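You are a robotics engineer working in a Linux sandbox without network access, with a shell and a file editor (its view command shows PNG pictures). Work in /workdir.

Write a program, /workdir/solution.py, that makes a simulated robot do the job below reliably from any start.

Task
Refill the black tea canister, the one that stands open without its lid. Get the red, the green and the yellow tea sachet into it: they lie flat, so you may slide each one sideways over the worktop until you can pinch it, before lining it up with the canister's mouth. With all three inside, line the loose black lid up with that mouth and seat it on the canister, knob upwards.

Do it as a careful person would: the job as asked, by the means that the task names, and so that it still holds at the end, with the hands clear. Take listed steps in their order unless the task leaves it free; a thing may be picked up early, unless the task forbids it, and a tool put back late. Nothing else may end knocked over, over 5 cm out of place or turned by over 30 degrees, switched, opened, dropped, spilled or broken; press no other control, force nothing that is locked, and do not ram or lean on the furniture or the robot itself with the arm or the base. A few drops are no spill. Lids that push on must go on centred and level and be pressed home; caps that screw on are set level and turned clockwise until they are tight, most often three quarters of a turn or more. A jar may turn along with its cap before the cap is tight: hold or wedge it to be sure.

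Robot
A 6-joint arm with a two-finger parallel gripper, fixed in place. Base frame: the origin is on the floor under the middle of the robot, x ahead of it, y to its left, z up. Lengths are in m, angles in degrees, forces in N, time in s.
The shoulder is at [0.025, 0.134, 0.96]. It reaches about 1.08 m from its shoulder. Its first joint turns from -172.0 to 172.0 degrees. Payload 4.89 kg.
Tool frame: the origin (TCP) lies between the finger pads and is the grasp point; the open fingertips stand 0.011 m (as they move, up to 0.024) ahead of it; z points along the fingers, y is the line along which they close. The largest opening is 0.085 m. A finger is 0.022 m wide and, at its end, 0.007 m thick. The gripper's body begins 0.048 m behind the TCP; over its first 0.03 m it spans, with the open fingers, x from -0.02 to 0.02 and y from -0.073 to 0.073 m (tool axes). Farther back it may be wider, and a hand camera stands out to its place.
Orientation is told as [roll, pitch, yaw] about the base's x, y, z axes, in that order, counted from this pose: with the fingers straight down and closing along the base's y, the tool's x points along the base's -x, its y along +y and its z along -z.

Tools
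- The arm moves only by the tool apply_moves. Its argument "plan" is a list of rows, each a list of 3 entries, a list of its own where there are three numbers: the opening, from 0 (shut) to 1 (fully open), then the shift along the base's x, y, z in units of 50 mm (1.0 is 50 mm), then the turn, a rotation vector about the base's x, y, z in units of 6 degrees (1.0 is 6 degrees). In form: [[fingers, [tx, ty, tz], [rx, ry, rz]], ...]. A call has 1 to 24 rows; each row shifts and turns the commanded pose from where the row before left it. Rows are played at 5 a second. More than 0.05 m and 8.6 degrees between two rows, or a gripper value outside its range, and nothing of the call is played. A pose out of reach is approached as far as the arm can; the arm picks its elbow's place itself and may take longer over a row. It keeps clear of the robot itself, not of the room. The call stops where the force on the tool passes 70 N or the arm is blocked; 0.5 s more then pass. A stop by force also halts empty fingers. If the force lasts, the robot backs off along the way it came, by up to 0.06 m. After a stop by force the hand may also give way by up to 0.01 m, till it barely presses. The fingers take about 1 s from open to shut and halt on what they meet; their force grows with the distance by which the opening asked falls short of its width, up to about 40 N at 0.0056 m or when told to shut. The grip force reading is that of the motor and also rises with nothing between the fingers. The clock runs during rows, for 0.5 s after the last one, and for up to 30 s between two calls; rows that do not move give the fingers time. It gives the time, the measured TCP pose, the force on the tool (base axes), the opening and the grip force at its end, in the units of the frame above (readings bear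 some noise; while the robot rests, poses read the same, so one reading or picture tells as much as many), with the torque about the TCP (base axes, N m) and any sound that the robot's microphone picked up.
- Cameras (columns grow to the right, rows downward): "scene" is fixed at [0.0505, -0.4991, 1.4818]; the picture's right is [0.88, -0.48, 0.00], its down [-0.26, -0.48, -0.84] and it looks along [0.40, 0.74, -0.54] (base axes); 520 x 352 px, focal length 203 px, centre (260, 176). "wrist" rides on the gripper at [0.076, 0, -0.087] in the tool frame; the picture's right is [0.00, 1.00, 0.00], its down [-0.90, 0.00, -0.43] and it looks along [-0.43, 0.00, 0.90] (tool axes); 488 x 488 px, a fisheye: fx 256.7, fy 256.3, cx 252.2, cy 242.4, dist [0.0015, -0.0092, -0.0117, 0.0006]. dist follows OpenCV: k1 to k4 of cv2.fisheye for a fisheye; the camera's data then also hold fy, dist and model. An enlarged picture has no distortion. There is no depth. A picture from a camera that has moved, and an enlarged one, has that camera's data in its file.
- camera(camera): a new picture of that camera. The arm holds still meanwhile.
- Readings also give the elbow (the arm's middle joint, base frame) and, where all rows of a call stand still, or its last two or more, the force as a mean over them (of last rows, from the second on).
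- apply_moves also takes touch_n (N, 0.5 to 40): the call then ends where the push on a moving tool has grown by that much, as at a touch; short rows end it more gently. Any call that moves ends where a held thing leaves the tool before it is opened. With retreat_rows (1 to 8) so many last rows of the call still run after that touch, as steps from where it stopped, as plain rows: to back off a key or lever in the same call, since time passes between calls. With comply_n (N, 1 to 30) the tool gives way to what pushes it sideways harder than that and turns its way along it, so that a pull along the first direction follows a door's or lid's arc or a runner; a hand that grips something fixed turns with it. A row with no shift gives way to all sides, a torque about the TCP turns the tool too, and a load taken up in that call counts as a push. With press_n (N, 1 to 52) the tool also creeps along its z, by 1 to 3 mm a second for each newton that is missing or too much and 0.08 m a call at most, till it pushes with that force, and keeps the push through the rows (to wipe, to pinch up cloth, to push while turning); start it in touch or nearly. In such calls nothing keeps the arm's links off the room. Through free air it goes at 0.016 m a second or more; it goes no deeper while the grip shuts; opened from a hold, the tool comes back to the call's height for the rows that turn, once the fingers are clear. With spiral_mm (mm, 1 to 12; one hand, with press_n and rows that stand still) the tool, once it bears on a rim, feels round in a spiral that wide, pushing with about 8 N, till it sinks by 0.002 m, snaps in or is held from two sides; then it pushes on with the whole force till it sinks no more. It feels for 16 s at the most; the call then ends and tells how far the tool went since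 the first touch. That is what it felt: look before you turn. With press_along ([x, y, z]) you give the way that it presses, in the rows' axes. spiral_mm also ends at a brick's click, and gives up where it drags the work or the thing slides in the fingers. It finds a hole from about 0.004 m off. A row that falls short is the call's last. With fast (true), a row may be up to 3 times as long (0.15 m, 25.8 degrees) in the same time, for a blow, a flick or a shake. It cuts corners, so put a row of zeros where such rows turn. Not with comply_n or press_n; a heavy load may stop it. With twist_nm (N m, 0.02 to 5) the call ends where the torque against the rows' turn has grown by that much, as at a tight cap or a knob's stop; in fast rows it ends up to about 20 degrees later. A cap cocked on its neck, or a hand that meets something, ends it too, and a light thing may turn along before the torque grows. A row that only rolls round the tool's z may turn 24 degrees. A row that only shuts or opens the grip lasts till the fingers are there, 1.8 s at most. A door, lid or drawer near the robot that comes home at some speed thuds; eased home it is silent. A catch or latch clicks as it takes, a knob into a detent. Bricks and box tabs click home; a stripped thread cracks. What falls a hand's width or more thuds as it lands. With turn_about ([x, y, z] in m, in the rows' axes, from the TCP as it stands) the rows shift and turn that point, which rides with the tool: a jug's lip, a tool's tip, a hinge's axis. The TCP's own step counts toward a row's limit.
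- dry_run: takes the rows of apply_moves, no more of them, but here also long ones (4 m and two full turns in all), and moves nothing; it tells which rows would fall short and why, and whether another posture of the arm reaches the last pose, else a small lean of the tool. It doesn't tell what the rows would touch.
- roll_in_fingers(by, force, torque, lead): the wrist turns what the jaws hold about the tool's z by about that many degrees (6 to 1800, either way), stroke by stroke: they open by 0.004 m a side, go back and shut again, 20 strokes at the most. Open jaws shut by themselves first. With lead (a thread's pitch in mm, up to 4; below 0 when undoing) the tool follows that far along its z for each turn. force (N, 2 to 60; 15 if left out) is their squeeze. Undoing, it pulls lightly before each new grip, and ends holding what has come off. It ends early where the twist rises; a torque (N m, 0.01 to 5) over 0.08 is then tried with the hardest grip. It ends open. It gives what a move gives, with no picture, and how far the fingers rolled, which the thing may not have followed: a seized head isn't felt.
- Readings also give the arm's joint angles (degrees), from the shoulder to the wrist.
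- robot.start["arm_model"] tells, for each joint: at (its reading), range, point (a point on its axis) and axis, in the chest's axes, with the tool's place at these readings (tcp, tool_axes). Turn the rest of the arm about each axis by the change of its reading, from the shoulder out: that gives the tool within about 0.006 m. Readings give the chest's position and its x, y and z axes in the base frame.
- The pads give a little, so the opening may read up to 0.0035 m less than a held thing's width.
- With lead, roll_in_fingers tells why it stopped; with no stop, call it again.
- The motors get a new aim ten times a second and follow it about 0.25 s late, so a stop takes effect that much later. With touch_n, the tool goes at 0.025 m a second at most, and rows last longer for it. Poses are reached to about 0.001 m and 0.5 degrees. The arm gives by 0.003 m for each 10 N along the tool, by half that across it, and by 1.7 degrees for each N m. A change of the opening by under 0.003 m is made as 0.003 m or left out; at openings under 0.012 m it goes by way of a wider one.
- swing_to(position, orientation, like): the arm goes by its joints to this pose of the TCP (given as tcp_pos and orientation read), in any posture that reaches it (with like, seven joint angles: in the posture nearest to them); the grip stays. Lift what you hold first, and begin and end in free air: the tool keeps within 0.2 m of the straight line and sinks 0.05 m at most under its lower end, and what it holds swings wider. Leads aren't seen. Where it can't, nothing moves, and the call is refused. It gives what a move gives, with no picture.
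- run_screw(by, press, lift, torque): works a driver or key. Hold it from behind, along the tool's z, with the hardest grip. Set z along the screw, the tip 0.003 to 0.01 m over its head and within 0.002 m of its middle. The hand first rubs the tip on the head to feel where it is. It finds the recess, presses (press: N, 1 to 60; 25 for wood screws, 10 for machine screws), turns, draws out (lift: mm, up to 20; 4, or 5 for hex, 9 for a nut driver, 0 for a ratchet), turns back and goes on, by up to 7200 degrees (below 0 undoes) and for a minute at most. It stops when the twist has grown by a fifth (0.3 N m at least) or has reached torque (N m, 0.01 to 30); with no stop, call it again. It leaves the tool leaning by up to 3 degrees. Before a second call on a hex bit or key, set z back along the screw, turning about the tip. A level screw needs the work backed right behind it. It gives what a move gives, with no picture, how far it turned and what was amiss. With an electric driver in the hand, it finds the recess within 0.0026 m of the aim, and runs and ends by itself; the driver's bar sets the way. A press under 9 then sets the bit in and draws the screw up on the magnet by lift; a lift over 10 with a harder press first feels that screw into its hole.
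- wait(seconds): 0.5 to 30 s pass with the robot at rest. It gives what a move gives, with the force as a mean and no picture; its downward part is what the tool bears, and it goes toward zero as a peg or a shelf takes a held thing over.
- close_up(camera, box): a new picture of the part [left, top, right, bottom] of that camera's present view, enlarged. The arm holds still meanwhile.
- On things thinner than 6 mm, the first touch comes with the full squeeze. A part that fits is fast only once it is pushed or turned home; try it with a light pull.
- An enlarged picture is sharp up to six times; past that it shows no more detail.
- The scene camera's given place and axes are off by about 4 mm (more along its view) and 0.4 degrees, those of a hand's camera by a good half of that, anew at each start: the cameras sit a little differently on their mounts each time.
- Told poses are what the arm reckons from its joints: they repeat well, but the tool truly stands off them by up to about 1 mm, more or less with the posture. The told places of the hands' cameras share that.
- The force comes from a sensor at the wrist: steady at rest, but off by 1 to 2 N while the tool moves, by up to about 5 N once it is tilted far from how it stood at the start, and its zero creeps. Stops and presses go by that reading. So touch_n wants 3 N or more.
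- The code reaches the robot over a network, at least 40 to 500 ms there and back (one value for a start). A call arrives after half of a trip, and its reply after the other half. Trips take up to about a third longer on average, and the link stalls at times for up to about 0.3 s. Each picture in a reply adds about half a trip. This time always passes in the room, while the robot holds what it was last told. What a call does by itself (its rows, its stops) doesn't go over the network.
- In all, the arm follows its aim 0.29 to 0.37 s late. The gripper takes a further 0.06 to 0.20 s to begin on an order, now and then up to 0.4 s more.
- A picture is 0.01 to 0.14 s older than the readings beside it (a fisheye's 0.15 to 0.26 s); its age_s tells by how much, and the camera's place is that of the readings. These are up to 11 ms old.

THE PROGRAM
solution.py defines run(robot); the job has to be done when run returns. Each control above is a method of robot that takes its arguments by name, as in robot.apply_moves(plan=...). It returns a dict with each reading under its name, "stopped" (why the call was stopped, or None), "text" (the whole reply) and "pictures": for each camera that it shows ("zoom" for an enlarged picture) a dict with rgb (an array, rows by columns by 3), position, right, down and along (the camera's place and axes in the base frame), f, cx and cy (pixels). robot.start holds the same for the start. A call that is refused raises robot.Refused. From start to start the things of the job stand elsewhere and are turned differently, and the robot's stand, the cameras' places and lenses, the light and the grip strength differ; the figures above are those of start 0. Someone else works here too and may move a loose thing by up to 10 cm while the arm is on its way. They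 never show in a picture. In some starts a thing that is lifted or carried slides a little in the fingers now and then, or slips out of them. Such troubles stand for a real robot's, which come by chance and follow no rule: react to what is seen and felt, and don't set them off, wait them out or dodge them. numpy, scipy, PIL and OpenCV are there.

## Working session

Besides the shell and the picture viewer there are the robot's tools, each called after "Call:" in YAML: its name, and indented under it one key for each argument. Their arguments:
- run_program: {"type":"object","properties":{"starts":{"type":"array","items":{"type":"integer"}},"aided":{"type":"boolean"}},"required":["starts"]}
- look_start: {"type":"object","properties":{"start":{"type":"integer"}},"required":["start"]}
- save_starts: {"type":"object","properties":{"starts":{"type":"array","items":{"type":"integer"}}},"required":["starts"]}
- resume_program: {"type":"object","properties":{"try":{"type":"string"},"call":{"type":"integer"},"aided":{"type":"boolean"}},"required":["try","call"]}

Start 0 reads:
clock: 0.0
tcp_pos: [0.3278, 0.2082, 1.342]
orientation: [0.0, -0.1, 0.0]
force: [0.0, 0.0, 0.0]
moment: [0.0, 0.0, 0.0]
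opening: 0.0851
grip_force: 0.0
joint angles: [14.6, -15.9, 0.0, 72.6, 56.8, 90.1, 14.7]
elbow: [-0.0539, -0.0231, 1.3688]
chest position: [0.0002, 0.0001, 0.96]
chest axes: [[1.0, 0.0004, 0.0], [-0.0004, 1.0, 0.0], [0.0, 0.0, 1.0]]
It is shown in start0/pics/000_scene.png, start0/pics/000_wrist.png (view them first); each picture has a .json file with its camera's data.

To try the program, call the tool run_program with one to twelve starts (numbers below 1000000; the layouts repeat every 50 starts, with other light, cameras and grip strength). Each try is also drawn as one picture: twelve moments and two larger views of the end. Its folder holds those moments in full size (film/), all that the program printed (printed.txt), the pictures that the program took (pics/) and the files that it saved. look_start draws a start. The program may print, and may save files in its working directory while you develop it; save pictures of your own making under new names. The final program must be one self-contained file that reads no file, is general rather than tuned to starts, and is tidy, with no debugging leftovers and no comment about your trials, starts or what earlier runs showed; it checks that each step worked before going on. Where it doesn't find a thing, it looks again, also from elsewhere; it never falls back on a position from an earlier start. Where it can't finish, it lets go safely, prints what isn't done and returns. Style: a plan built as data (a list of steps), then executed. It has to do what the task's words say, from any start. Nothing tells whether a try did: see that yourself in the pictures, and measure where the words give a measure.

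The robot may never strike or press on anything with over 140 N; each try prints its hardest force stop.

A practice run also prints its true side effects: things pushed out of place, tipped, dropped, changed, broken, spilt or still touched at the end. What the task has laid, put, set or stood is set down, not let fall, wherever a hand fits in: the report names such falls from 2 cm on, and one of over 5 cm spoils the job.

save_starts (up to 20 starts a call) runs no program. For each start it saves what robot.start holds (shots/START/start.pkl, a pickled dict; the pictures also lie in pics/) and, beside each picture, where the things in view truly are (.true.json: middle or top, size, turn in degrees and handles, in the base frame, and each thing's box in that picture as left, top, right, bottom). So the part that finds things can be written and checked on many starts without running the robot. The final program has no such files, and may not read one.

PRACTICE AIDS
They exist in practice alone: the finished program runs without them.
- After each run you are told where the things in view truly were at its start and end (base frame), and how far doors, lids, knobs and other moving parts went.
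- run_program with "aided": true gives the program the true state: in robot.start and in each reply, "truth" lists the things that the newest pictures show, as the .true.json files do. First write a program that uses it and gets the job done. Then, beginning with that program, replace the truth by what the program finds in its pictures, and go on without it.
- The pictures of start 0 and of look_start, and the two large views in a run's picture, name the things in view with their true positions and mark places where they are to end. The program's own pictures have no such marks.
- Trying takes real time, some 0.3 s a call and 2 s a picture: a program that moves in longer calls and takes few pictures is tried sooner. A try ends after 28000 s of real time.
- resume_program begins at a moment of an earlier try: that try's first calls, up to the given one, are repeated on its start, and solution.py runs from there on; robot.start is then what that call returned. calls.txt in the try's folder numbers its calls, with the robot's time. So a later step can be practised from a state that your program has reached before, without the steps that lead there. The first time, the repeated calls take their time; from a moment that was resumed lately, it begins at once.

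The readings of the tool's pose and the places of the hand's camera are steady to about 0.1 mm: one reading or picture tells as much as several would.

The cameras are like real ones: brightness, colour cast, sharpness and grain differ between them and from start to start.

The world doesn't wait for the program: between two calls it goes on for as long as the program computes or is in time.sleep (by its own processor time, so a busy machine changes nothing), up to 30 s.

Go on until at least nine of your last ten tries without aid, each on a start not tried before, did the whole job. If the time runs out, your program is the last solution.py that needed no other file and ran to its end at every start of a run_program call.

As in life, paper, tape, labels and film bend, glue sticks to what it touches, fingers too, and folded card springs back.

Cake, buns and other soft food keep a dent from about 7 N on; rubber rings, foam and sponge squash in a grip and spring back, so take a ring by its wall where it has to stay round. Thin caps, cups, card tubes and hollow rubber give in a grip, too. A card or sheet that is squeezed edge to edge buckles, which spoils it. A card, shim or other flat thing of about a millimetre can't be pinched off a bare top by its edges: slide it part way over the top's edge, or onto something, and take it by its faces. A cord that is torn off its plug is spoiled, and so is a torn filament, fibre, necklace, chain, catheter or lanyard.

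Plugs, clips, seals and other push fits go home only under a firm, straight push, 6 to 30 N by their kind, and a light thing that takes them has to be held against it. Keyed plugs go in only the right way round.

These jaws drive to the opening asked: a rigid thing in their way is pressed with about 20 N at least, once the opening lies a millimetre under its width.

```bash
cd /workdir; ls -laR . | head -50; cat start0/pics/*.json; nproc; free -g; python3 -c "import numpy, scipy, cv2, PIL, sys; print(sys.version, numpy.__version__, scipy.__version__, cv2.__version__, PIL.__version__)"; pip list 2>/dev/null
```

```text
.:
total 16
drwxr-xr-x  4 agent agent 4096 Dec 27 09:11 .
drwxr-xr-x 22 root  root  4096 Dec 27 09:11 ..
drwxr-xr-x  2 agent agent 4096 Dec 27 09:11 pics
drwxr-xr-x  3 agent agent 4096 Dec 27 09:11 start0

./pics:
total 8
drwxr-xr-x 2 agent agent 4096 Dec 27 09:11 .
drwxr-xr-x 4 agent agent 4096 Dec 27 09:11 ..

./start0:
total 12
drwxr-xr-x 3 agent agent 4096 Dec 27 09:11 .
drwxr-xr-x 4 agent agent 4096 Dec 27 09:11 ..
drwxr-xr-x 2 agent agent 4096 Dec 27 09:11 pics

./start0/pics:
total 672
drwxr-xr-x 2 agent agent   4096 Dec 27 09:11 .
drwxr-xr-x 3 agent agent   4096 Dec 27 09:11 ..
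-rw-r--r-- 1 agent agent    197 Jan  1  1970 000_scene.json
-rw-r--r-- 1 agent agent 337707 Jan  1  1970 000_scene.png
-rw-r--r-- 1 agent agent    270 Jan  1  1970 000_wrist.json
-rw-r--r-- 1 agent agent 327850 Jan  1  1970 000_wrist.png
{"position": [0.0505, -0.4991, 1.4818], "right": [0.8772, -0.4801, 0.0], "down": [-0.2612, -0.4773, -0.839], "along": [0.4028, 0.736, -0.5441], "f": 202.6, "cx": 260.0, "cy": 176.0, "age_s": 0.028}{"position": [0.2509, 0.2083, 1.4286], "right": [-0.0, 1.0, 0.0002], "down": [0.9016, -0.0001, 0.4326], "along": [0.4326, 0.0002, -0.9016], "f": 256.7, "cx": 252.2, "cy": 242.4, "fy": 256.3, "dist": [0.0015, -0.0092, -0.0117, 0.0006], "model": "fisheye", "age_s": 0.192}2
               total        used        free      shared  buff/cache   available
Mem:               3           0           3           0           0           3
Swap:              0           0           0
3.13.15 (main, Aug  5 2026, 12:25:43) [GCC 15.3.0] 2.3.5 1.16.1 4.12.0 12.3.0
```

View /workdir/start0/pics/000_scene.png

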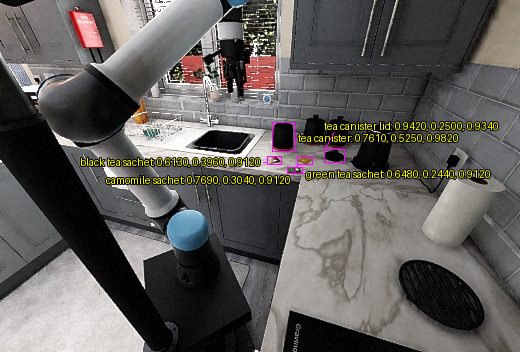

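View /workdir/start0/pics/000_wrist.png

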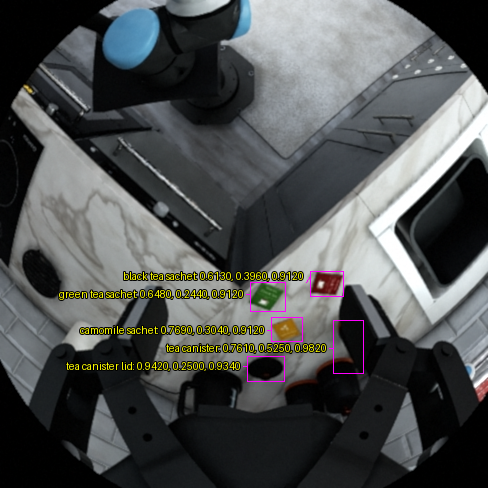

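Call:
save_starts:
  starts: [0,1,2,3,4,5,6,7,8,9,10,11,12,13,14,15,16,17,18,19]

```text
shots/0: start.pkl, pics/000_scene.true.json, pics/000_wrist.true.json
shots/1: start.pkl, pics/000_scene.true.json, pics/000_wrist.true.json
shots/2: start.pkl, pics/000_scene.true.json, pics/000_wrist.true.json
shots/3: start.pkl, pics/000_scene.true.json, pics/000_wrist.true.json
shots/4: start.pkl, pics/000_scene.true.json, pics/000_wrist.true.json
shots/5: start.pkl, pics/000_scene.true.json, pics/000_wrist.true.json
shots/6: start.pkl, pics/000_scene.true.json, pics/000_wrist.true.json
shots/7: start.pkl, pics/000_scene.true.json, pics/000_wrist.true.json
shots/8: start.pkl, pics/000_scene.true.json, pics/000_wrist.true.json
shots/9: start.pkl, pics/000_scene.true.json, pics/000_wrist.true.json
shots/10: start.pkl, pics/000_scene.true.json, pics/000_wrist.true.json
shots/11: start.pkl, pics/000_scene.true.json, pics/000_wrist.true.json
shots/12: start.pkl, pics/000_scene.true.json, pics/000_wrist.true.json
shots/13: start.pkl, pics/000_scene.true.json, pics/000_wrist.true.json
shots/14: start.pkl, pics/000_scene.true.json, pics/000_wrist.true.json
shots/15: start.pkl, pics/000_scene.true.json, pics/000_wrist.true.json
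shots/16: start.pkl, pics/000_scene.true.json, pics/000_wrist.true.json
shots/17: start.pkl, pics/000_scene.true.json, pics/000_wrist.true.json
shots/18: start.pkl, pics/000_scene.true.json, pics/000_wrist.true.json
shots/19: start.pkl, pics/000_scene.true.json, pics/000_wrist.true.json
```

Call:
look_start:
  start: 1

```text
clock: 0.0
tcp_pos: [0.2437, 0.381, 1.2821]
orientation: [0.1, 0.0, -0.1]
force: [0.0, 0.0, 0.0]
moment: [0.0, 0.0, 0.0]
opening: 0.0852
grip_force: 0.1
joint angles: [45.8, -8.6, 0.0, 77.1, 68.5, 90.0, 45.8]
elbow: [0.011, -0.041, 1.38]
chest position: [0.0, -0.0001, 0.9601]
chest axes: [[1.0, 0.0, 0.0], [0.0, 1.0, 0.0], [0.0, 0.0, 1.0]]
pictures: runs/002_start1/pics/000_scene.png, runs/002_start1/pics/000_wrist.png
```

Call:
save_starts:
  starts: [20,21,22,23,24,25,26,27,28,29]

```text
shots/20: start.pkl, pics/000_scene.true.json, pics/000_wrist.true.json
shots/21: start.pkl, pics/000_scene.true.json, pics/000_wrist.true.json
shots/22: start.pkl, pics/000_scene.true.json, pics/000_wrist.true.json
shots/23: start.pkl, pics/000_scene.true.json, pics/000_wrist.true.json
shots/24: start.pkl, pics/000_scene.true.json, pics/000_wrist.true.json
shots/25: start.pkl, pics/000_scene.true.json, pics/000_wrist.true.json
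shots/26: start.pkl, pics/000_scene.true.json, pics/000_wrist.true.json
shots/27: start.pkl, pics/000_scene.true.json, pics/000_wrist.true.json
shots/28: start.pkl, pics/000_scene.true.json, pics/000_wrist.true.json
shots/29: start.pkl, pics/000_scene.true.json, pics/000_wrist.true.json
```

```bash
cd /workdir; cat shots/0/pics/*.true.json; python3 -c "
import pickle
s=pickle.load(open('shots/0/start.pkl','rb'))
for k,v in s.items():
    if k=='pictures':
        for c,p in v.items():
            print(c,{kk:(vv if kk!='rgb' else vv.shape) for kk,vv in p.items()})
    else: print(k,repr(v))
"
```

```text
{"time_s": 0.0, "things": [{"name": "black tea sachet", "centre": [0.613, 0.396, 0.912], "size": [0.062, 0.072, 0.005], "yaw": -8.0, "tilt": 0, "foot_top_z": [0.91, 0.915], "box": [267, 156, 281, 164]}, {"name": "tea canister", "centre": [0.761, 0.525, 0.982], "size": [0.14, 0.14, 0.145], "yaw": -164.0, "tilt": 0, "foot_top_z": [0.91, 1.055], "box": [272, 122, 294, 151]}, {"name": "green tea sachet", "centre": [0.648, 0.244, 0.912], "size": [0.062, 0.072, 0.005], "yaw": 63.0, "tilt": 0, "foot_top_z": [0.91, 0.915], "box": [287, 167, 302, 173]}, {"name": "camomile sachet", "centre": [0.769, 0.304, 0.912], "size": [0.062, 0.072, 0.005], "yaw": -65.0, "tilt": 0, "foot_top_z": [0.91, 0.915], "box": [297, 156, 312, 164]}, {"name": "tea canister lid", "centre": [0.942, 0.25, 0.934], "size": [0.118, 0.118, 0.048], "yaw": 72.0, "tilt": 0, "foot_top_z": [0.91, 0.958], "handles": [[0.942, 0.25, 0.951]], "box": [324, 149, 344, 162]}]}{"time_s": 0.0, "things": [{"name": "black tea sachet", "centre": [0.613, 0.396, 0.912], "size": [0.062, 0.072, 0.005], "yaw": -8.0, "tilt": 0, "foot_top_z": [0.91, 0.915], "box": [310, 271, 343, 296]}, {"name": "tea canister", "centre": [0.761, 0.525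, 0.982], "size": [0.14, 0.14, 0.145], "yaw": -164.0, "tilt": 0, "foot_top_z": [0.91, 1.055], "box": [333, 320, 363, 373]}, {"name": "green tea sachet", "centre": [0.648, 0.244, 0.912], "size": [0.062, 0.072, 0.005], "yaw": 63.0, "tilt": 0, "foot_top_z": [0.91, 0.915], "box": [250, 282, 285, 311]}, {"name": "camomile sachet", "centre": [0.769, 0.304, 0.912], "size": [0.062, 0.072, 0.005], "yaw": -65.0, "tilt": 0, "foot_top_z": [0.91, 0.915], "box": [271, 317, 302, 341]}, {"name": "tea canister lid", "centre": [0.942, 0.25, 0.934], "size": [0.118, 0.118, 0.048], "yaw": 72.0, "tilt": 0, "foot_top_z": [0.91, 0.958], "handles": [[0.942, 0.25, 0.951]], "box": [247, 356, 284, 381]}]}stopped None
text 'clock: 0.0\ntcp_pos: [0.3278, 0.2082, 1.342]\norientation: [0.0, -0.1, 0.0]\nforce: [0.0, 0.0, 0.0]\nmoment: [0.0, 0.0, 0.0]\nopening: 0.0851\ngrip_force: 0.0\njoint angles: [14.6, -15.9, 0.0, 72.6, 56.8, 90.1, 14.7]\nelbow: [-0.0539, -0.0231, 1.3688]\nchest position: [0.0002, 0.0001, 0.96]\nchest axes: [[1.0, 0.0004, 0.0], [-0.0004, 1.0, 0.0], [0.0, 0.0, 1.0]]'
clock 0.0
tcp_pos [0.3278, 0.2082, 1.342]
orientation [0.0, -0.1, 0.0]
force [0.0, 0.0, 0.0]
moment [0.0, 0.0, 0.0]
opening 0.0851
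grip_force 0.0
joint angles [14.6, -15.9, 0.0, 72.6, 56.8, 90.1, 14.7]
elbow [-0.0539, -0.0231, 1.3688]
chest position [0.0002, 0.0001, 0.96]
chest axes [[1.0, 0.0004, 0.0], [-0.0004, 1.0, 0.0], [0.0, 0.0, 1.0]]
scene {'position': array([ 0.0505, -0.4991,  1.4818]), 'right': array([ 0.8772, -0.4801,  0.    ]), 'down': array([-0.2612, -0.4773, -0.839 ]), 'along': array([ 0.4028,  0.736 , -0.5441]), 'f': 202.6, 'cx': 260.0, 'cy': 176.0, 'age_s': 0.028, 'rgb': (352, 520, 3)}
wrist {'position': array([0.2509, 0.2083, 1.4286]), 'right': array([-0.e+00,  1.e+00,  2.e-04]), 'down': array([ 9.016e-01, -1.000e-04,  4.326e-01]), 'along': array([ 4.326e-01,  2.000e-04, -9.016e-01]), 'f': 256.7, 'cx': 252.2, 'cy': 242.4, 'fy': 256.3, 'dist': array([ 0.0015, -0.0092, -0.0117,  0.0006]), 'model': 'fisheye', 'age_s': 0.192, 'rgb': (488, 488, 3)}
arm_model {'at': [14.63, -15.89, 0.0, 72.59, 56.8, 90.07, 14.66], 'range': [[-170.0, 170.0], [-95.0, 112.0], [0.0, 0.0], [2.0, 164.0], [-66.0, 273.0], [-170.0, 170.0], [-175.0, 175.0]], 'point': [[0.06, 0.0, 0.0], [0.0251, 0.1335, 0.0], [0.0251, 0.1335, 0.0], [-0.0544, -0.0226, 0.4088], [0.2626, 0.0601, 0.624], [0.2305, 0.183, 0.624], [0.3275, 0.2082, 0.5242]], 'axis': [[0.0, 0.0, 1.0], [-0.2526, 0.9676, 0.0], [0.0, 0.0, 0.0], [-0.2526, 0.9676, 0.0], [0.2526, -0.9676, 0.0], [-0.9676, -0.2526, -0.0018], [0.0021, -0.0007, -1.0]], 'slides': [False, False, False, False, False, False, False], 'tcp': [0.3278, 0.2081, 0.3821], 'tool_axes': [[-1.0, 0.0005, -0.0021], [0.0005, 1.0, -0.0007], [0.0021, -0.0007, -1.0]]}
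```

View /workdir/runs/002_start1/pics/000_wrist.png

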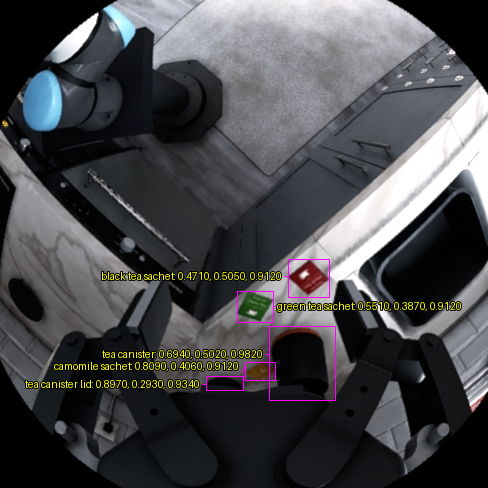

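Call:
save_starts:
  starts: [30,31,32,33,34]

```text
shots/30: start.pkl, pics/000_scene.true.json, pics/000_wrist.true.json
shots/31: start.pkl, pics/000_scene.true.json, pics/000_wrist.true.json
shots/32: start.pkl, pics/000_scene.true.json, pics/000_wrist.true.json
shots/33: start.pkl, pics/000_scene.true.json, pics/000_wrist.true.json
shots/34: start.pkl, pics/000_scene.true.json, pics/000_wrist.true.json
```

```bash
cd /workdir; mkdir -p dev; cat > dev/common.py <<'E'
import numpy as np, cv2, json, pickle, glob
def project(p, P):
    P=np.asarray(P,float)
    d=P-np.asarray(p['position'])
    x=d@np.asarray(p['right']); y=d@np.asarray(p['down']); z=d@np.asarray(p['along'])
    if p.get('model')=='fisheye':
        r=np.hypot(x,y); th=np.arctan2(r,z); k=p['dist']
        td=th*(1+k[0]*th**2+k[1]*th**4+k[2]*th**6+k[3]*th**8)
        s=td/np.maximum(r,1e-9)
        u=p['cx']+p['f']*x*s; v=p['cy']+p['fy']*y*s
        bad=th>1.3
    else:
        u=p['cx']+p['f']*x/z; v=p['cy']+p.get('fy',p['f'])*y/z; bad=z<=0
    u=np.where(bad,-1e4,u); v=np.where(bad,-1e4,v)
    return np.stack([u,v],-1)
def ortho(p,z,x0,x1,y0,y1,res):
    xs=np.arange(x1,x0,-res); ys=np.arange(y1,y0,-res)
    X,Y=np.meshgrid(xs,ys,indexing='ij')
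    uv=project(p,np.stack([X,Y,np.full_like(X,z)],-1)).astype(np.float32)
    return cv2.remap(p['rgb'],uv[...,0],uv[...,1],cv2.INTER_CUBIC)
def load(n):
    s=pickle.load(open(f'/workdir/shots/{n}/start.pkl','rb'))
    T={}
    for c in ('scene','wrist'):
        for t in json.load(open(f'/workdir/shots/{n}/pics/000_{c}.true.json'))['things']: T[t['name']]=t
    return s,T
E
cd dev; python3 -c "
from common import *
for n in range(35):
    s,T=load(n)
    print(n,s['tcp_pos'],s['orientation'],np.round(s['pictures']['scene']['position'],2),s['pictures']['scene']['f'],s['pictures']['wrist']['f'],s['chest position'])
    print('    ',' | '.join(f\"{k[:5]}{k[-3:]} {t['centre']} {t['yaw']}\" for k,t in sorted(T.items())), set(tuple(t['size']) for t in T.values()))
ims=[]
for n in range(12):
    s,T=load(n)
    ims.append(ortho(s['pictures']['wrist'],T['tea canister']['foot_top_z'][0],0.1,1.1,-0.2,0.9,0.0025))
cv2.imwrite('a.png',np.vstack([np.hstack(ims[i:i+4]) for i in (0,4,8)])[...,::-1])
ims=[]
for n in range(12):
    s,T=load(n)
    ims.append(s['pictures']['scene']['rgb'])
cv2.imwrite('b.png',np.vstack([np.hstack(ims[i:i+3]) for i in (0,3,6,9)])[...,::-1])
"
```

```text
0 [0.3278, 0.2082, 1.342] [0.0, -0.1, 0.0] [ 0.05 -0.5   1.48] 202.6 256.7 [0.0002, 0.0001, 0.96]
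     blackhet [0.613, 0.396, 0.912] -8.0 | camomhet [0.769, 0.304, 0.912] -65.0 | greenhet [0.648, 0.244, 0.912] 63.0 | tea cter [0.761, 0.525, 0.982] -164.0 | tea clid [0.942, 0.25, 0.934] 72.0 {(0.14, 0.14, 0.145), (0.118, 0.118, 0.048), (0.062, 0.072, 0.005)}
1 [0.2437, 0.381, 1.2821] [0.1, 0.0, -0.1] [ 0.05 -0.5   1.48] 206.3 256.7 [0.0, -0.0001, 0.9601]
     blackhet [0.471, 0.505, 0.912] -45.0 | camomhet [0.809, 0.406, 0.912] -133.0 | greenhet [0.551, 0.387, 0.912] 67.0 | tea cter [0.694, 0.502, 0.982] 11.0 | tea clid [0.897, 0.293, 0.934] -83.0 {(0.14, 0.14, 0.145), (0.118, 0.118, 0.048), (0.062, 0.072, 0.005)}
2 [0.1878, 0.4354, 1.2453] [-0.1, 0.0, 0.2] [0.4  0.65 1.64] 199.7 256.7 [0.0001, 0.0, 0.96]
     blackhet [0.55, 0.488, 0.912] -87.0 | camomhet [0.862, 0.406, 0.912] -37.0 | greenhet [0.649, 0.402, 0.912] 114.0 | tea cter [0.752, 0.599, 0.982] -175.0 | tea clid [0.774, 0.28, 0.934] 43.0 {(0.14, 0.14, 0.145), (0.118, 0.118, 0.048), (0.062, 0.072, 0.005)}
3 [0.3596, 0.1454, 1.3331] [0.0, 0.0, 0.0] [ 0.05 -0.5   1.48] 270.0 256.7 [-0.0, -0.0, 0.9601]
     blackhet [0.594, 0.326, 0.912] -143.0 | camomhet [0.773, 0.379, 0.912] -96.0 | greenhet [0.53, 0.506, 0.912] 130.0 | tea cter [0.652, 0.451, 0.982] -45.0 | tea clid [0.834, 0.21, 0.934] -47.0 {(0.14, 0.14, 0.145), (0.118, 0.118, 0.048), (0.062, 0.072, 0.005)}
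4 [0.4242, -0.1053, 1.2454] [0.0, 0.1, -0.1] [0.05 0.65 1.64] 232.1 256.7 [0.0001, 0.0, 0.96]
     blackhet [0.508, 0.428, 0.912] 94.0 | camomhet [0.736, 0.362, 0.912] 159.0 | greenhet [0.612, 0.252, 0.912] 63.0 | tea cter [0.674, 0.539, 0.982] -77.0 | tea clid [0.783, 0.166, 0.934] 46.0 {(0.14, 0.14, 0.145), (0.118, 0.118, 0.048), (0.062, 0.072, 0.005)}
5 [0.3882, 0.0003, 1.3441] [0.0, 0.0, 0.0] [0.22 0.5  1.48] 221.9 256.7 [0.0, -0.0, 0.9602]
     blackhet [0.517, 0.392, 0.912] 165.0 | camomhet [0.734, 0.366, 0.912] 140.0 | greenhet [0.682, 0.29, 0.912] 128.0 | tea cter [0.683, 0.52, 0.982] 44.0 | tea clid [0.881, 0.233, 0.934] 46.0 {(0.14, 0.14, 0.145), (0.118, 0.118, 0.048), (0.062, 0.072, 0.005)}
6 [0.3551, 0.1555, 1.3415] [0.0, -0.2, 0.2] [0.05 0.5  1.48] 266.9 256.7 [-0.0001, 0.0, 0.9602]
     blackhet [0.558, 0.337, 0.912] -63.0 | camomhet [0.695, 0.386, 0.912] 27.0 | greenhet [0.757, 0.223, 0.912] -144.0 | tea cter [0.783, 0.502, 0.982] 51.0 | tea clid [0.94, 0.185, 0.934] -56.0 {(0.14, 0.14, 0.145), (0.118, 0.118, 0.048), (0.062, 0.072, 0.005)}
7 [0.332, 0.2018, 1.3213] [0.0, 0.1, 0.0] [0.4  0.5  1.64] 233.3 256.7 [-0.0, -0.0001, 0.96]
     blackhet [0.467, 0.41, 0.912] 45.0 | camomhet [0.76, 0.397, 0.912] -62.0 | greenhet [0.681, 0.204, 0.912] -23.0 | tea cter [0.634, 0.506, 0.982] -162.0 | tea clid [0.869, 0.175, 0.934] -52.0 {(0.14, 0.14, 0.145), (0.118, 0.118, 0.048), (0.062, 0.072, 0.005)}
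8 [0.2936, 0.2535, 1.3562] [0.0, 0.0, 0.1] [0.05 0.5  1.64] 254.5 256.7 [0.0, -0.0, 0.9601]
     blackhet [0.575, 0.431, 0.912] -150.0 | camomhet [0.794, 0.253, 0.912] -45.0 | greenhet [0.65, 0.241, 0.912] -11.0 | tea cter [0.679, 0.536, 0.982] 47.0 | tea clid [0.749, 0.153, 0.934] 139.0 {(0.14, 0.14, 0.145), (0.118, 0.118, 0.048), (0.062, 0.072, 0.005)}
9 [0.3846, 0.0549, 1.3626] [0.0, -0.1, 0.0] [ 0.4  -0.5   1.48] 204.0 256.7 [0.0001, -0.0001, 0.96]
     blackhet [0.505, 0.452, 0.912] -5.0 | camomhet [0.811, 0.332, 0.912] 90.0 | greenhet [0.614, 0.247, 0.912] 20.0 | tea cter [0.711, 0.446, 0.982] 125.0 | tea clid [0.754, 0.174, 0.934] 163.0 {(0.14, 0.14, 0.145), (0.118, 0.118, 0.048), (0.062, 0.072, 0.005)}
10 [0.352, 0.3174, 1.2724] [-0.1, 0.0, 0.0] [0.4  0.65 1.64] 221.0 256.7 [0.0, 0.0001, 0.9601]
     blackhet [0.465, 0.47, 0.912] -179.0 | camomhet [0.724, 0.49, 0.912] 129.0 | greenhet [0.611, 0.242, 0.912] 149.0 | tea cter [0.632, 0.4, 0.982] -45.0 | tea clid [0.79, 0.263, 0.934] -66.0 {(0.14, 0.14, 0.145), (0.118, 0.118, 0.048), (0.062, 0.072, 0.005)}
11 [0.2863, 0.2616, 1.3062] [0.0, 0.0, 0.0] [0.05 0.5  1.48] 221.4 256.7 [-0.0, 0.0, 0.96]
     blackhet [0.595, 0.552, 0.912] -33.0 | camomhet [0.735, 0.311, 0.912] -45.0 | greenhet [0.539, 0.35, 0.912] 2.0 | tea cter [0.665, 0.439, 0.982] -45.0 | tea clid [0.885, 0.299, 0.934] -149.0 {(0.14, 0.14, 0.145), (0.118, 0.118, 0.048), (0.062, 0.072, 0.005)}
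12 [0.2826, 0.2656, 1.3275] [0.0, 0.0, 0.0] [0.05 0.65 1.64] 219.6 256.7 [-0.0001, 0.0002, 0.9602]
     blackhet [0.535, 0.359, 0.912] -145.0 | camomhet [0.664, 0.299, 0.912] 37.0 | greenhet [0.444, 0.456, 0.912] -125.0 | tea cter [0.709, 0.554, 0.982] -45.0 | tea clid [0.709, 0.127, 0.934] -153.0 {(0.14, 0.14, 0.145), (0.118, 0.118, 0.048), (0.062, 0.072, 0.005)}
13 [0.3431, 0.1816, 1.3614] [0.0, 0.0, 0.0] [ 0.05 -0.5   1.48] 212.2 256.7 [0.0, 0.0, 0.96]
     blackhet [0.687, 0.556, 0.912] -156.0 | camomhet [0.826, 0.291, 0.912] -45.0 | greenhet [0.528, 0.42, 0.912] 146.0 | tea cter [0.725, 0.386, 0.982] -63.0 | tea clid [0.941, 0.362, 0.934] -53.0 {(0.14, 0.14, 0.145), (0.118, 0.118, 0.048), (0.062, 0.072, 0.005)}
14 [0.307, 0.2374, 1.2991] [0.1, -0.1, 0.0] [0.22 0.5  1.48] 196.2 256.7 [-0.0, 0.0, 0.9601]
     blackhet [0.57, 0.453, 0.912] 40.0 | camomhet [0.776, 0.342, 0.912] -45.0 | greenhet [0.695, 0.441, 0.912] -28.0 | tea cter [0.634, 0.572, 0.982] 36.0 | tea clid [0.863, 0.241, 0.934] -7.0 {(0.14, 0.14, 0.145), (0.118, 0.118, 0.048), (0.062, 0.072, 0.005)}
15 [0.2968, 0.2496, 1.3497] [0.2, 0.0, 0.0] [0.05 0.5  1.48] 264.0 256.7 [-0.0, 0.0001, 0.96]
     blackhet [0.527, 0.348, 0.912] 5.0 | camomhet [0.732, 0.301, 0.912] -143.0 | greenhet [0.621, 0.277, 0.912] 34.0 | tea cter [0.675, 0.468, 0.982] -20.0 | tea clid [0.947, 0.28, 0.934] -45.0 {(0.14, 0.14, 0.145), (0.118, 0.118, 0.048), (0.062, 0.072, 0.005)}
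16 [0.3831, -0.0633, 1.297] [-0.1, 0.0, 0.2] [0.05 0.5  1.64] 231.5 256.7 [0.0001, 0.0, 0.96]
     blackhet [0.576, 0.501, 0.912] -167.0 | camomhet [0.795, 0.322, 0.912] -45.0 | greenhet [0.68, 0.28, 0.912] -98.0 | tea cter [0.77, 0.486, 0.982] 117.0 | tea clid [0.95, 0.269, 0.934] 24.0 {(0.14, 0.14, 0.145), (0.118, 0.118, 0.048), (0.062, 0.072, 0.005)}
17 [0.3987, 0.1783, 1.3229] [0.0, -0.2, 0.1] [0.05 0.5  1.48] 254.6 256.7 [-0.0, 0.0001, 0.9599]
     blackhet [0.534, 0.494, 0.912] -48.0 | camomhet [0.824, 0.482, 0.912] 137.0 | greenhet [0.702, 0.305, 0.912] 48.0 | tea cter [0.707, 0.618, 0.982] -162.0 | tea clid [0.66, 0.421, 0.934] 51.0 {(0.14, 0.14, 0.145), (0.118, 0.118, 0.048), (0.062, 0.072, 0.005)}
18 [0.1335, 0.3646, 1.295] [0.0, 0.0, 0.0] [0.05 0.5  1.48] 216.0 256.7 [-0.0001, -0.0001, 0.96]
     blackhet [0.578, 0.533, 0.912] 46.0 | camomhet [0.858, 0.396, 0.912] 170.0 | greenhet [0.622, 0.303, 0.912] 98.0 | tea cter [0.512, 0.417, 0.982] -57.0 | tea clid [0.768, 0.16, 0.934] 176.0 {(0.14, 0.14, 0.145), (0.118, 0.118, 0.048), (0.062, 0.072, 0.005)}
19 [0.3787, 0.2273, 1.3151] [0.0, 0.0, 0.1] [0.22 0.65 1.48] 249.9 256.7 [-0.0001, 0.0001, 0.9601]
     blackhet [0.467, 0.507, 0.912] -46.0 | camomhet [0.556, 0.427, 0.912] -177.0 | greenhet [0.653, 0.286, 0.912] -107.0 | tea cter [0.645, 0.63, 0.982] -76.0 | tea clid [0.821, 0.454, 0.934] 52.0 {(0.14, 0.14, 0.145), (0.118, 0.118, 0.048), (0.062, 0.072, 0.005)}
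20 [0.3644, 0.1334, 1.3228] [0.0, 0.0, 0.0] [0.05 0.5  1.48] 241.8 256.7 [0.0002, -0.0, 0.9601]
     blackhet [0.727, 0.301, 0.912] 114.0 | camomhet [0.854, 0.429, 0.912] -11.0 | greenhet [0.662, 0.402, 0.912] -76.0 | tea cter [0.75, 0.524, 0.982] -45.0 | tea clid [0.856, 0.216, 0.934] -44.0 {(0.14, 0.14, 0.145), (0.118, 0.118, 0.048), (0.062, 0.072, 0.005)}
21 [0.1072, 0.373, 1.3073] [0.0, 0.0, 0.0] [0.22 0.5  1.64] 241.3 256.7 [-0.0, -0.0, 0.9601]
     blackhet [0.522, 0.375, 0.912] -26.0 | camomhet [0.698, 0.233, 0.912] 2.0 | greenhet [0.65, 0.407, 0.912] -33.0 | tea cter [0.751, 0.525, 0.982] 58.0 | tea clid [0.852, 0.305, 0.934] -40.0 {(0.14, 0.14, 0.145), (0.118, 0.118, 0.048), (0.062, 0.072, 0.005)}
22 [0.3858, -0.0421, 1.3514] [0.0, -0.1, 0.0] [0.05 0.65 1.64] 210.3 256.7 [0.0002, -0.0001, 0.9602]
     blackhet [0.525, 0.318, 0.912] -102.0 | camomhet [0.637, 0.177, 0.912] 40.0 | greenhet [0.443, 0.4, 0.912] -46.0 | tea cter [0.629, 0.476, 0.982] 153.0 | tea clid [0.762, 0.103, 0.934] -41.0 {(0.14, 0.14, 0.145), (0.118, 0.118, 0.048), (0.062, 0.072, 0.005)}
23 [0.2541, 0.2933, 1.3156] [0.0, 0.0, 0.1] [0.05 0.5  1.64] 227.5 256.7 [-0.0, -0.0, 0.9601]
     blackhet [0.591, 0.304, 0.912] 46.0 | camomhet [0.817, 0.451, 0.912] -136.0 | greenhet [0.534, 0.382, 0.912] -164.0 | tea cter [0.686, 0.564, 0.982] 14.0 | tea clid [0.831, 0.252, 0.934] -44.0 {(0.14, 0.14, 0.145), (0.118, 0.118, 0.048), (0.062, 0.072, 0.005)}
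24 [0.2482, 0.4318, 1.2463] [0.0, 0.0, 0.1] [ 0.4  -0.5   1.48] 261.8 256.7 [-0.0001, -0.0, 0.9599]
     blackhet [0.597, 0.38, 0.912] -79.0 | camomhet [0.712, 0.301, 0.912] 95.0 | greenhet [0.604, 0.201, 0.912] -125.0 | tea cter [0.649, 0.532, 0.982] -142.0 | tea clid [0.77, 0.094, 0.934] -46.0 {(0.14, 0.14, 0.145), (0.118, 0.118, 0.048), (0.062, 0.072, 0.005)}
25 [0.1265, 0.3668, 1.3125] [0.0, 0.0, 0.0] [0.05 0.5  1.48] 264.3 256.7 [0.0001, 0.0001, 0.9598]
     blackhet [0.582, 0.377, 0.912] -72.0 | camomhet [0.856, 0.41, 0.912] 95.0 | greenhet [0.723, 0.346, 0.912] -154.0 | tea cter [0.651, 0.538, 0.982] -98.0 | tea clid [0.82, 0.175, 0.934] -107.0 {(0.14, 0.14, 0.145), (0.118, 0.118, 0.048), (0.062, 0.072, 0.005)}
26 [0.4607, -0.1132, 1.2457] [0.0, 0.0, 0.0] [0.05 0.65 1.64] 254.5 256.7 [-0.0, 0.0, 0.96]
     blackhet [0.617, 0.315, 0.912] -53.0 | camomhet [0.81, 0.328, 0.912] 32.0 | greenhet [0.699, 0.223, 0.912] -101.0 | tea cter [0.799, 0.502, 0.982] -45.0 | tea clid [0.942, 0.281, 0.934] 178.0 {(0.14, 0.14, 0.145), (0.118, 0.118, 0.048), (0.062, 0.072, 0.005)}
27 [0.4077, 0.2201, 1.2824] [0.1, -0.1, 0.0] [0.22 0.65 1.64] 240.2 256.7 [0.0, -0.0001, 0.9601]
     blackhet [0.566, 0.331, 0.912] 79.0 | camomhet [0.663, 0.43, 0.912] -159.0 | greenhet [0.655, 0.603, 0.912] -33.0 | tea cter [0.772, 0.546, 0.982] -45.0 | tea clid [0.889, 0.241, 0.934] 45.0 {(0.14, 0.14, 0.145), (0.118, 0.118, 0.048), (0.062, 0.072, 0.005)}
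28 [0.1042, 0.3741, 1.3003] [0.1, 0.0, -0.1] [0.4  0.65 1.64] 174.3 256.7 [0.0, -0.0, 0.96]
     blackhet [0.58, 0.482, 0.912] 94.0 | camomhet [0.789, 0.373, 0.912] 45.0 | greenhet [0.628, 0.31, 0.912] -126.0 | tea cter [0.733, 0.545, 0.982] -129.0 | tea clid [0.878, 0.248, 0.934] -145.0 {(0.14, 0.14, 0.145), (0.118, 0.118, 0.048), (0.062, 0.072, 0.005)}
29 [0.2796, 0.2688, 1.3348] [0.0, 0.0, 0.0] [0.05 0.65 1.64] 259.6 256.7 [-0.0001, 0.0, 0.96]
     blackhet [0.831, 0.48, 0.912] -69.0 | camomhet [0.775, 0.229, 0.912] -93.0 | greenhet [0.739, 0.347, 0.912] -82.0 | tea cter [0.744, 0.584, 0.982] -44.0 | tea clid [0.885, 0.13, 0.934] -106.0 {(0.14, 0.14, 0.145), (0.118, 0.118, 0.048), (0.062, 0.072, 0.005)}
30 [0.4043, 0.1879, 1.2756] [0.1, -0.2, 0.0] [0.22 0.65 1.48] 210.2 256.7 [-0.0, -0.0002, 0.96]
     blackhet [0.611, 0.437, 0.912] 6.0 | camomhet [0.744, 0.276, 0.912] -28.0 | greenhet [0.592, 0.276, 0.912] -58.0 | tea cter [0.715, 0.541, 0.982] 52.0 | tea clid [0.901, 0.2, 0.934] 83.0 {(0.14, 0.14, 0.145), (0.118, 0.118, 0.048), (0.062, 0.072, 0.005)}
31 [0.4696, 0.0657, 1.2707] [-0.1, 0.0, 0.0] [0.22 0.65 1.64] 204.0 256.7 [0.0001, 0.0, 0.9598]
     blackhet [0.556, 0.391, 0.912] -31.0 | camomhet [0.733, 0.376, 0.912] 170.0 | greenhet [0.657, 0.538, 0.912] 64.0 | tea cter [0.772, 0.617, 0.982] -45.0 | tea clid [0.836, 0.201, 0.934] -158.0 {(0.14, 0.14, 0.145), (0.118, 0.118, 0.048), (0.062, 0.072, 0.005)}
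32 [0.3792, 0.0837, 1.3512] [0.1, 0.0, 0.0] [0.4  0.65 1.48] 181.8 256.7 [0.0001, -0.0, 0.9603]
     blackhet [0.487, 0.378, 0.912] -129.0 | camomhet [0.914, 0.366, 0.912] -56.0 | greenhet [0.667, 0.252, 0.912] -61.0 | tea cter [0.616, 0.451, 0.982] -162.0 | tea clid [0.937, 0.208, 0.934] -4.0 {(0.14, 0.14, 0.145), (0.118, 0.118, 0.048), (0.062, 0.072, 0.005)}
33 [0.3812, -0.0735, 1.2955] [0.0, -0.1, 0.0] [0.22 0.5  1.48] 197.6 256.7 [0.0001, 0.0, 0.9601]
     blackhet [0.587, 0.403, 0.912] 17.0 | camomhet [0.867, 0.439, 0.912] -98.0 | greenhet [0.647, 0.306, 0.912] 136.0 | tea cter [0.739, 0.592, 0.982] 65.0 | tea clid [0.812, 0.241, 0.934] 10.0 {(0.14, 0.14, 0.145), (0.118, 0.118, 0.048), (0.062, 0.072, 0.005)}
34 [0.1614, 0.353, 1.3032] [0.0, 0.0, 0.0] [0.05 0.5  1.64] 227.3 256.7 [-0.0, 0.0002, 0.9598]
     blackhet [0.526, 0.419, 0.912] 158.0 | camomhet [0.795, 0.383, 0.912] -151.0 | greenhet [0.606, 0.364, 0.912] 42.0 | tea cter [0.622, 0.525, 0.982] 42.0 | tea clid [0.774, 0.217, 0.934] -42.0 {(0.14, 0.14, 0.145), (0.118, 0.118, 0.048), (0.062, 0.072, 0.005)}
```

View /workdir/dev/a.png

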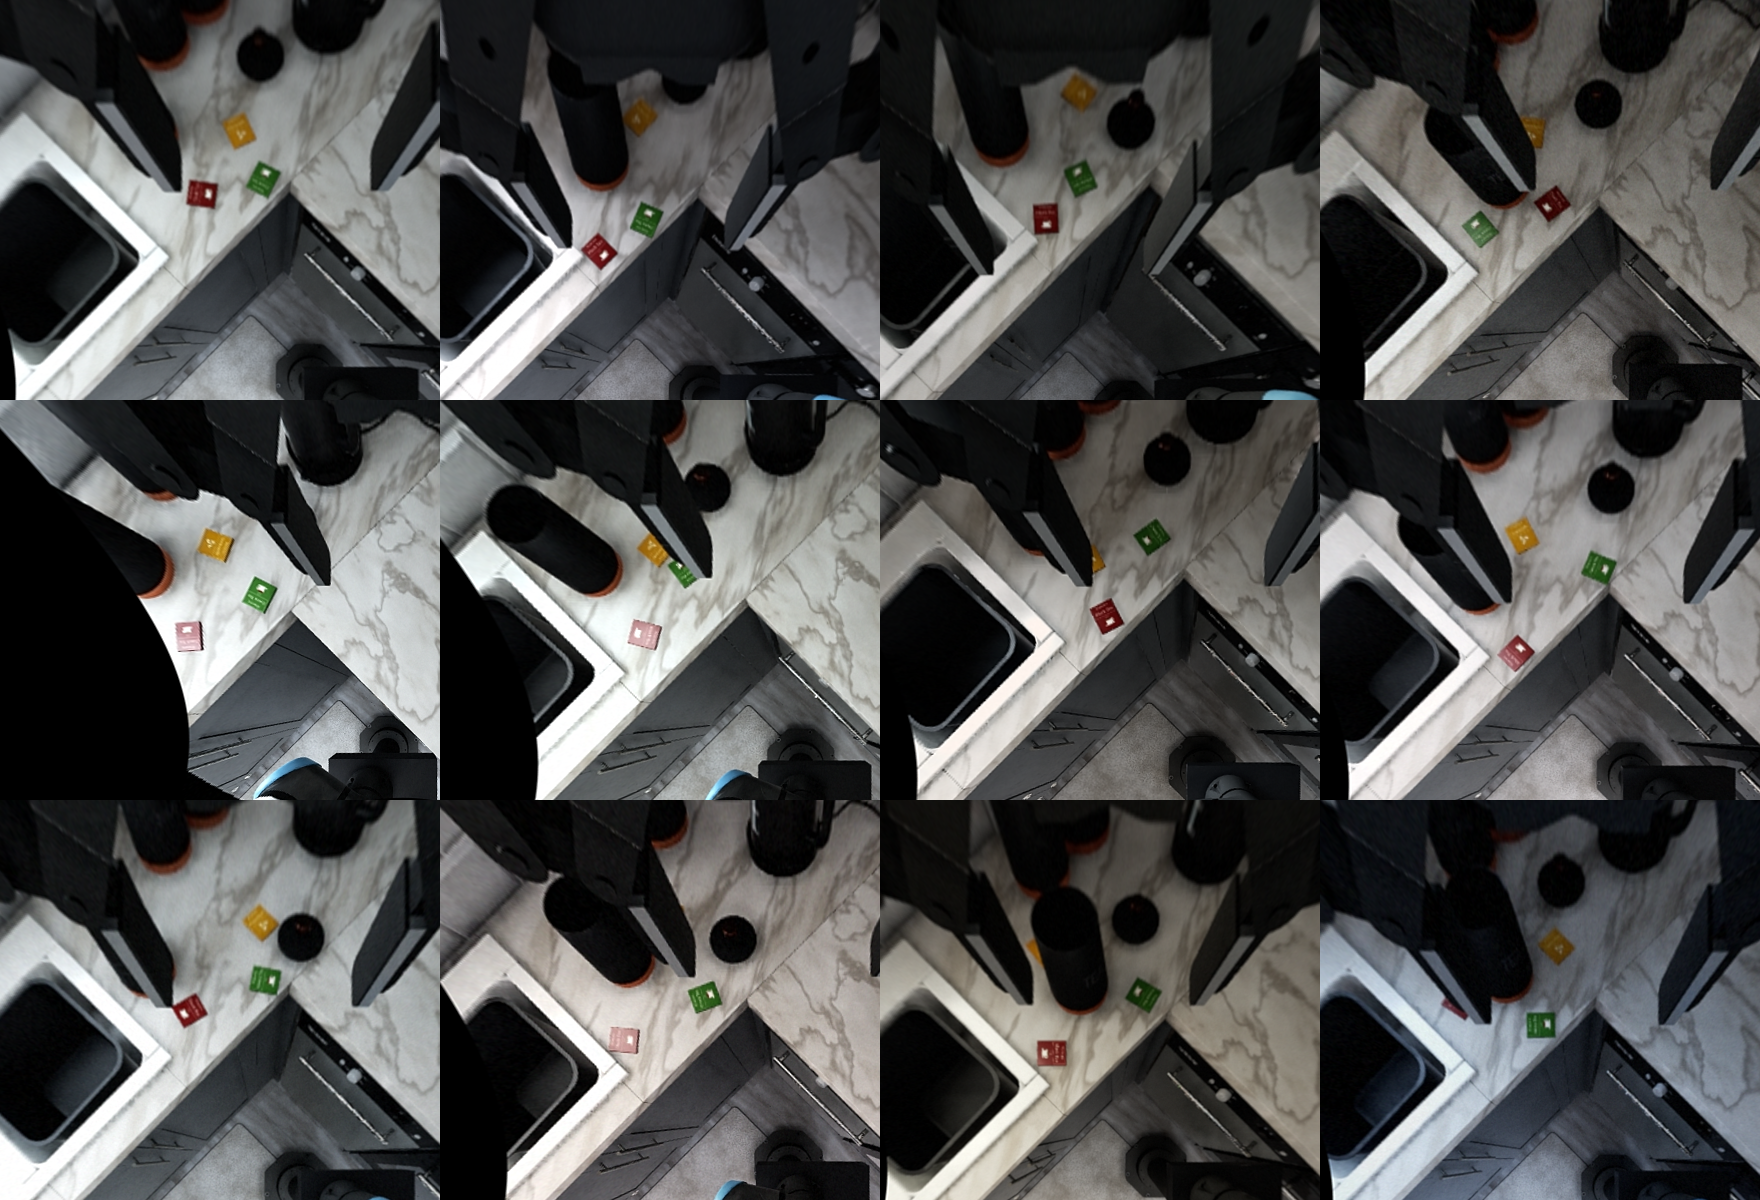

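View /workdir/dev/b.png

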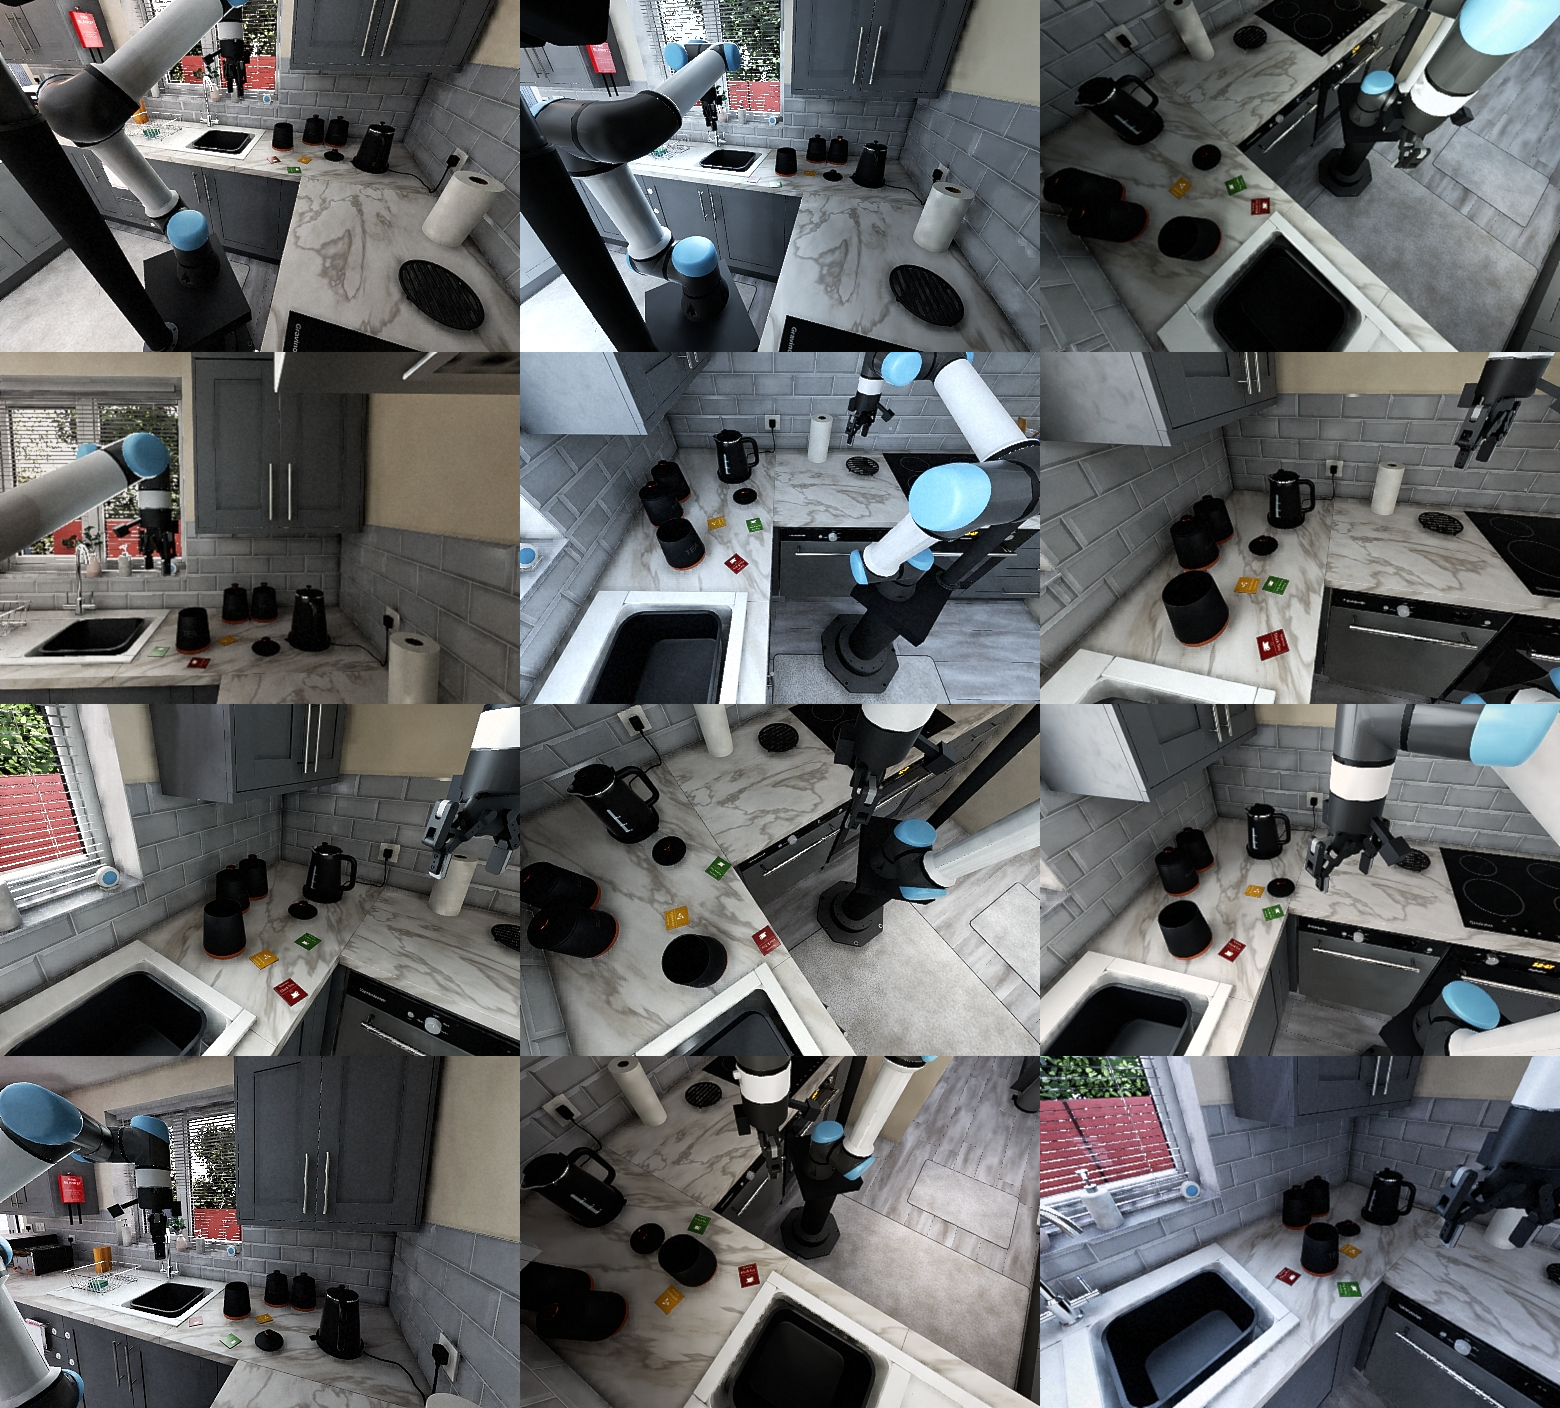

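```bash
cd /workdir; cat > dev/lib0.py <<'E'
import numpy as np, cv2, pickle
from scipy.spatial.transform import Rotation as Rot
R0=np.diag([-1.,1.,-1.])
def rot(o): return Rot.from_euler('xyz',o,degrees=True).as_matrix()@R0
class A:
    def __init__(s,robot):
        s.r=robot; s.last=robot.start; s.p=np.array(s.last['tcp_pos']); s.R=rot(s.last['orientation']); s.g=min(1,s.last['opening']/0.085); s.n=0
    def show(s,tag=''):
        l=s.last
        print(tag,l['clock'],l['tcp_pos'],l['orientation'],'F',l['force'],'M',l['moment'],'op',l['opening'],l['grip_force'],l['stopped'],l.get('joint angles'),list(l.get('pictures',{})))
    def go(s,p=None,R=None,g=None,step=0.04,hold=1,tag='',**k):
        p=s.p if p is None else np.array(p,float); R=s.R if R is None else R; g=s.g if g is None else g
        d=p-s.p; w=Rot.from_matrix(R@s.R.T).as_rotvec(degrees=True)
        n=int(max(1,np.ceil(np.linalg.norm(d)/step),np.ceil(np.linalg.norm(w)/8)))
        rows=[[g,list(d/n/0.05),list(w/n/6)]]*n+[[g,[0,0,0],[0,0,0]]]*hold
        for i in range(0,len(rows),24):
            s.last=s.r.apply_moves(plan=rows[i:i+24],**k)
            if s.last['stopped']: break
        s.g=g
        if s.last['stopped']: s.p=np.array(s.last['tcp_pos']); s.R=rot(s.last['orientation'])
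        else: s.p=p; s.R=R
        s.show(tag); return s.last
    def pic(s,name,cam='wrist',box=None):
        r=s.r.camera(camera=cam) if box is None else s.r.close_up(camera=cam,box=box)
        p=list(r['pictures'].values())[0]
        pickle.dump(r,open(name+'.pkl','wb'))
        return p
def project(p, P):
    P=np.asarray(P,float)
    d=P-np.asarray(p['position'])
    x=d@np.asarray(p['right']); y=d@np.asarray(p['down']); z=d@np.asarray(p['along'])
    if p.get('model')=='fisheye':
        r=np.hypot(x,y); th=np.arctan2(r,z); k=p['dist']
        td=th*(1+k[0]*th**2+k[1]*th**4+k[2]*th**6+k[3]*th**8)
        s=td/np.maximum(r,1e-9)
        u=p['cx']+p['f']*x*s; v=p['cy']+p['fy']*y*s
    else:
        u=p['cx']+p['f']*x/z; v=p['cy']+p.get('fy',p['f'])*y/z
    return np.stack([u,v],-1)
def boxat(p,P,h):
    u,v=project(p,P); return [int(u-h),int(v-h),int(u+h),int(v+h)]
E
cat dev/lib0.py - > solution.py <<'E'
def run(robot):
    a=A(robot); T={t['name']:t for t in robot.start['truth']}
    print(T)
    sc=robot.start['pictures']['scene']
    a.pic('hand','scene',boxat(sc,a.p+[0,0,0.1],45))
    a.go([0.55,0.33,1.25],rot([0,0,30])); print(a.last['text'])
    p=a.pic('over')
    for k in ('tea canister','tea canister lid','black tea sachet'):
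        a.pic(k.replace(' ','_'),'wrist',boxat(p,T[k]['centre'],50))
    c=np.array(T['green tea sachet']['centre'])
    a.go(c+[0,0,0.03],rot([0,0,63]))
    p=a.pic('near')
    a.pic('nearz','wrist',boxat(p,c,130))
    a.pic('hand2','scene',boxat(sc,a.p+[0,0,0.07],40))
    a.go(c+[0,0,0.2],g=0)
    p=a.pic('shut')
    a.pic('hand3','scene',boxat(sc,a.p+[0,0,0.07],40))
E
```

```text
(no output)
```

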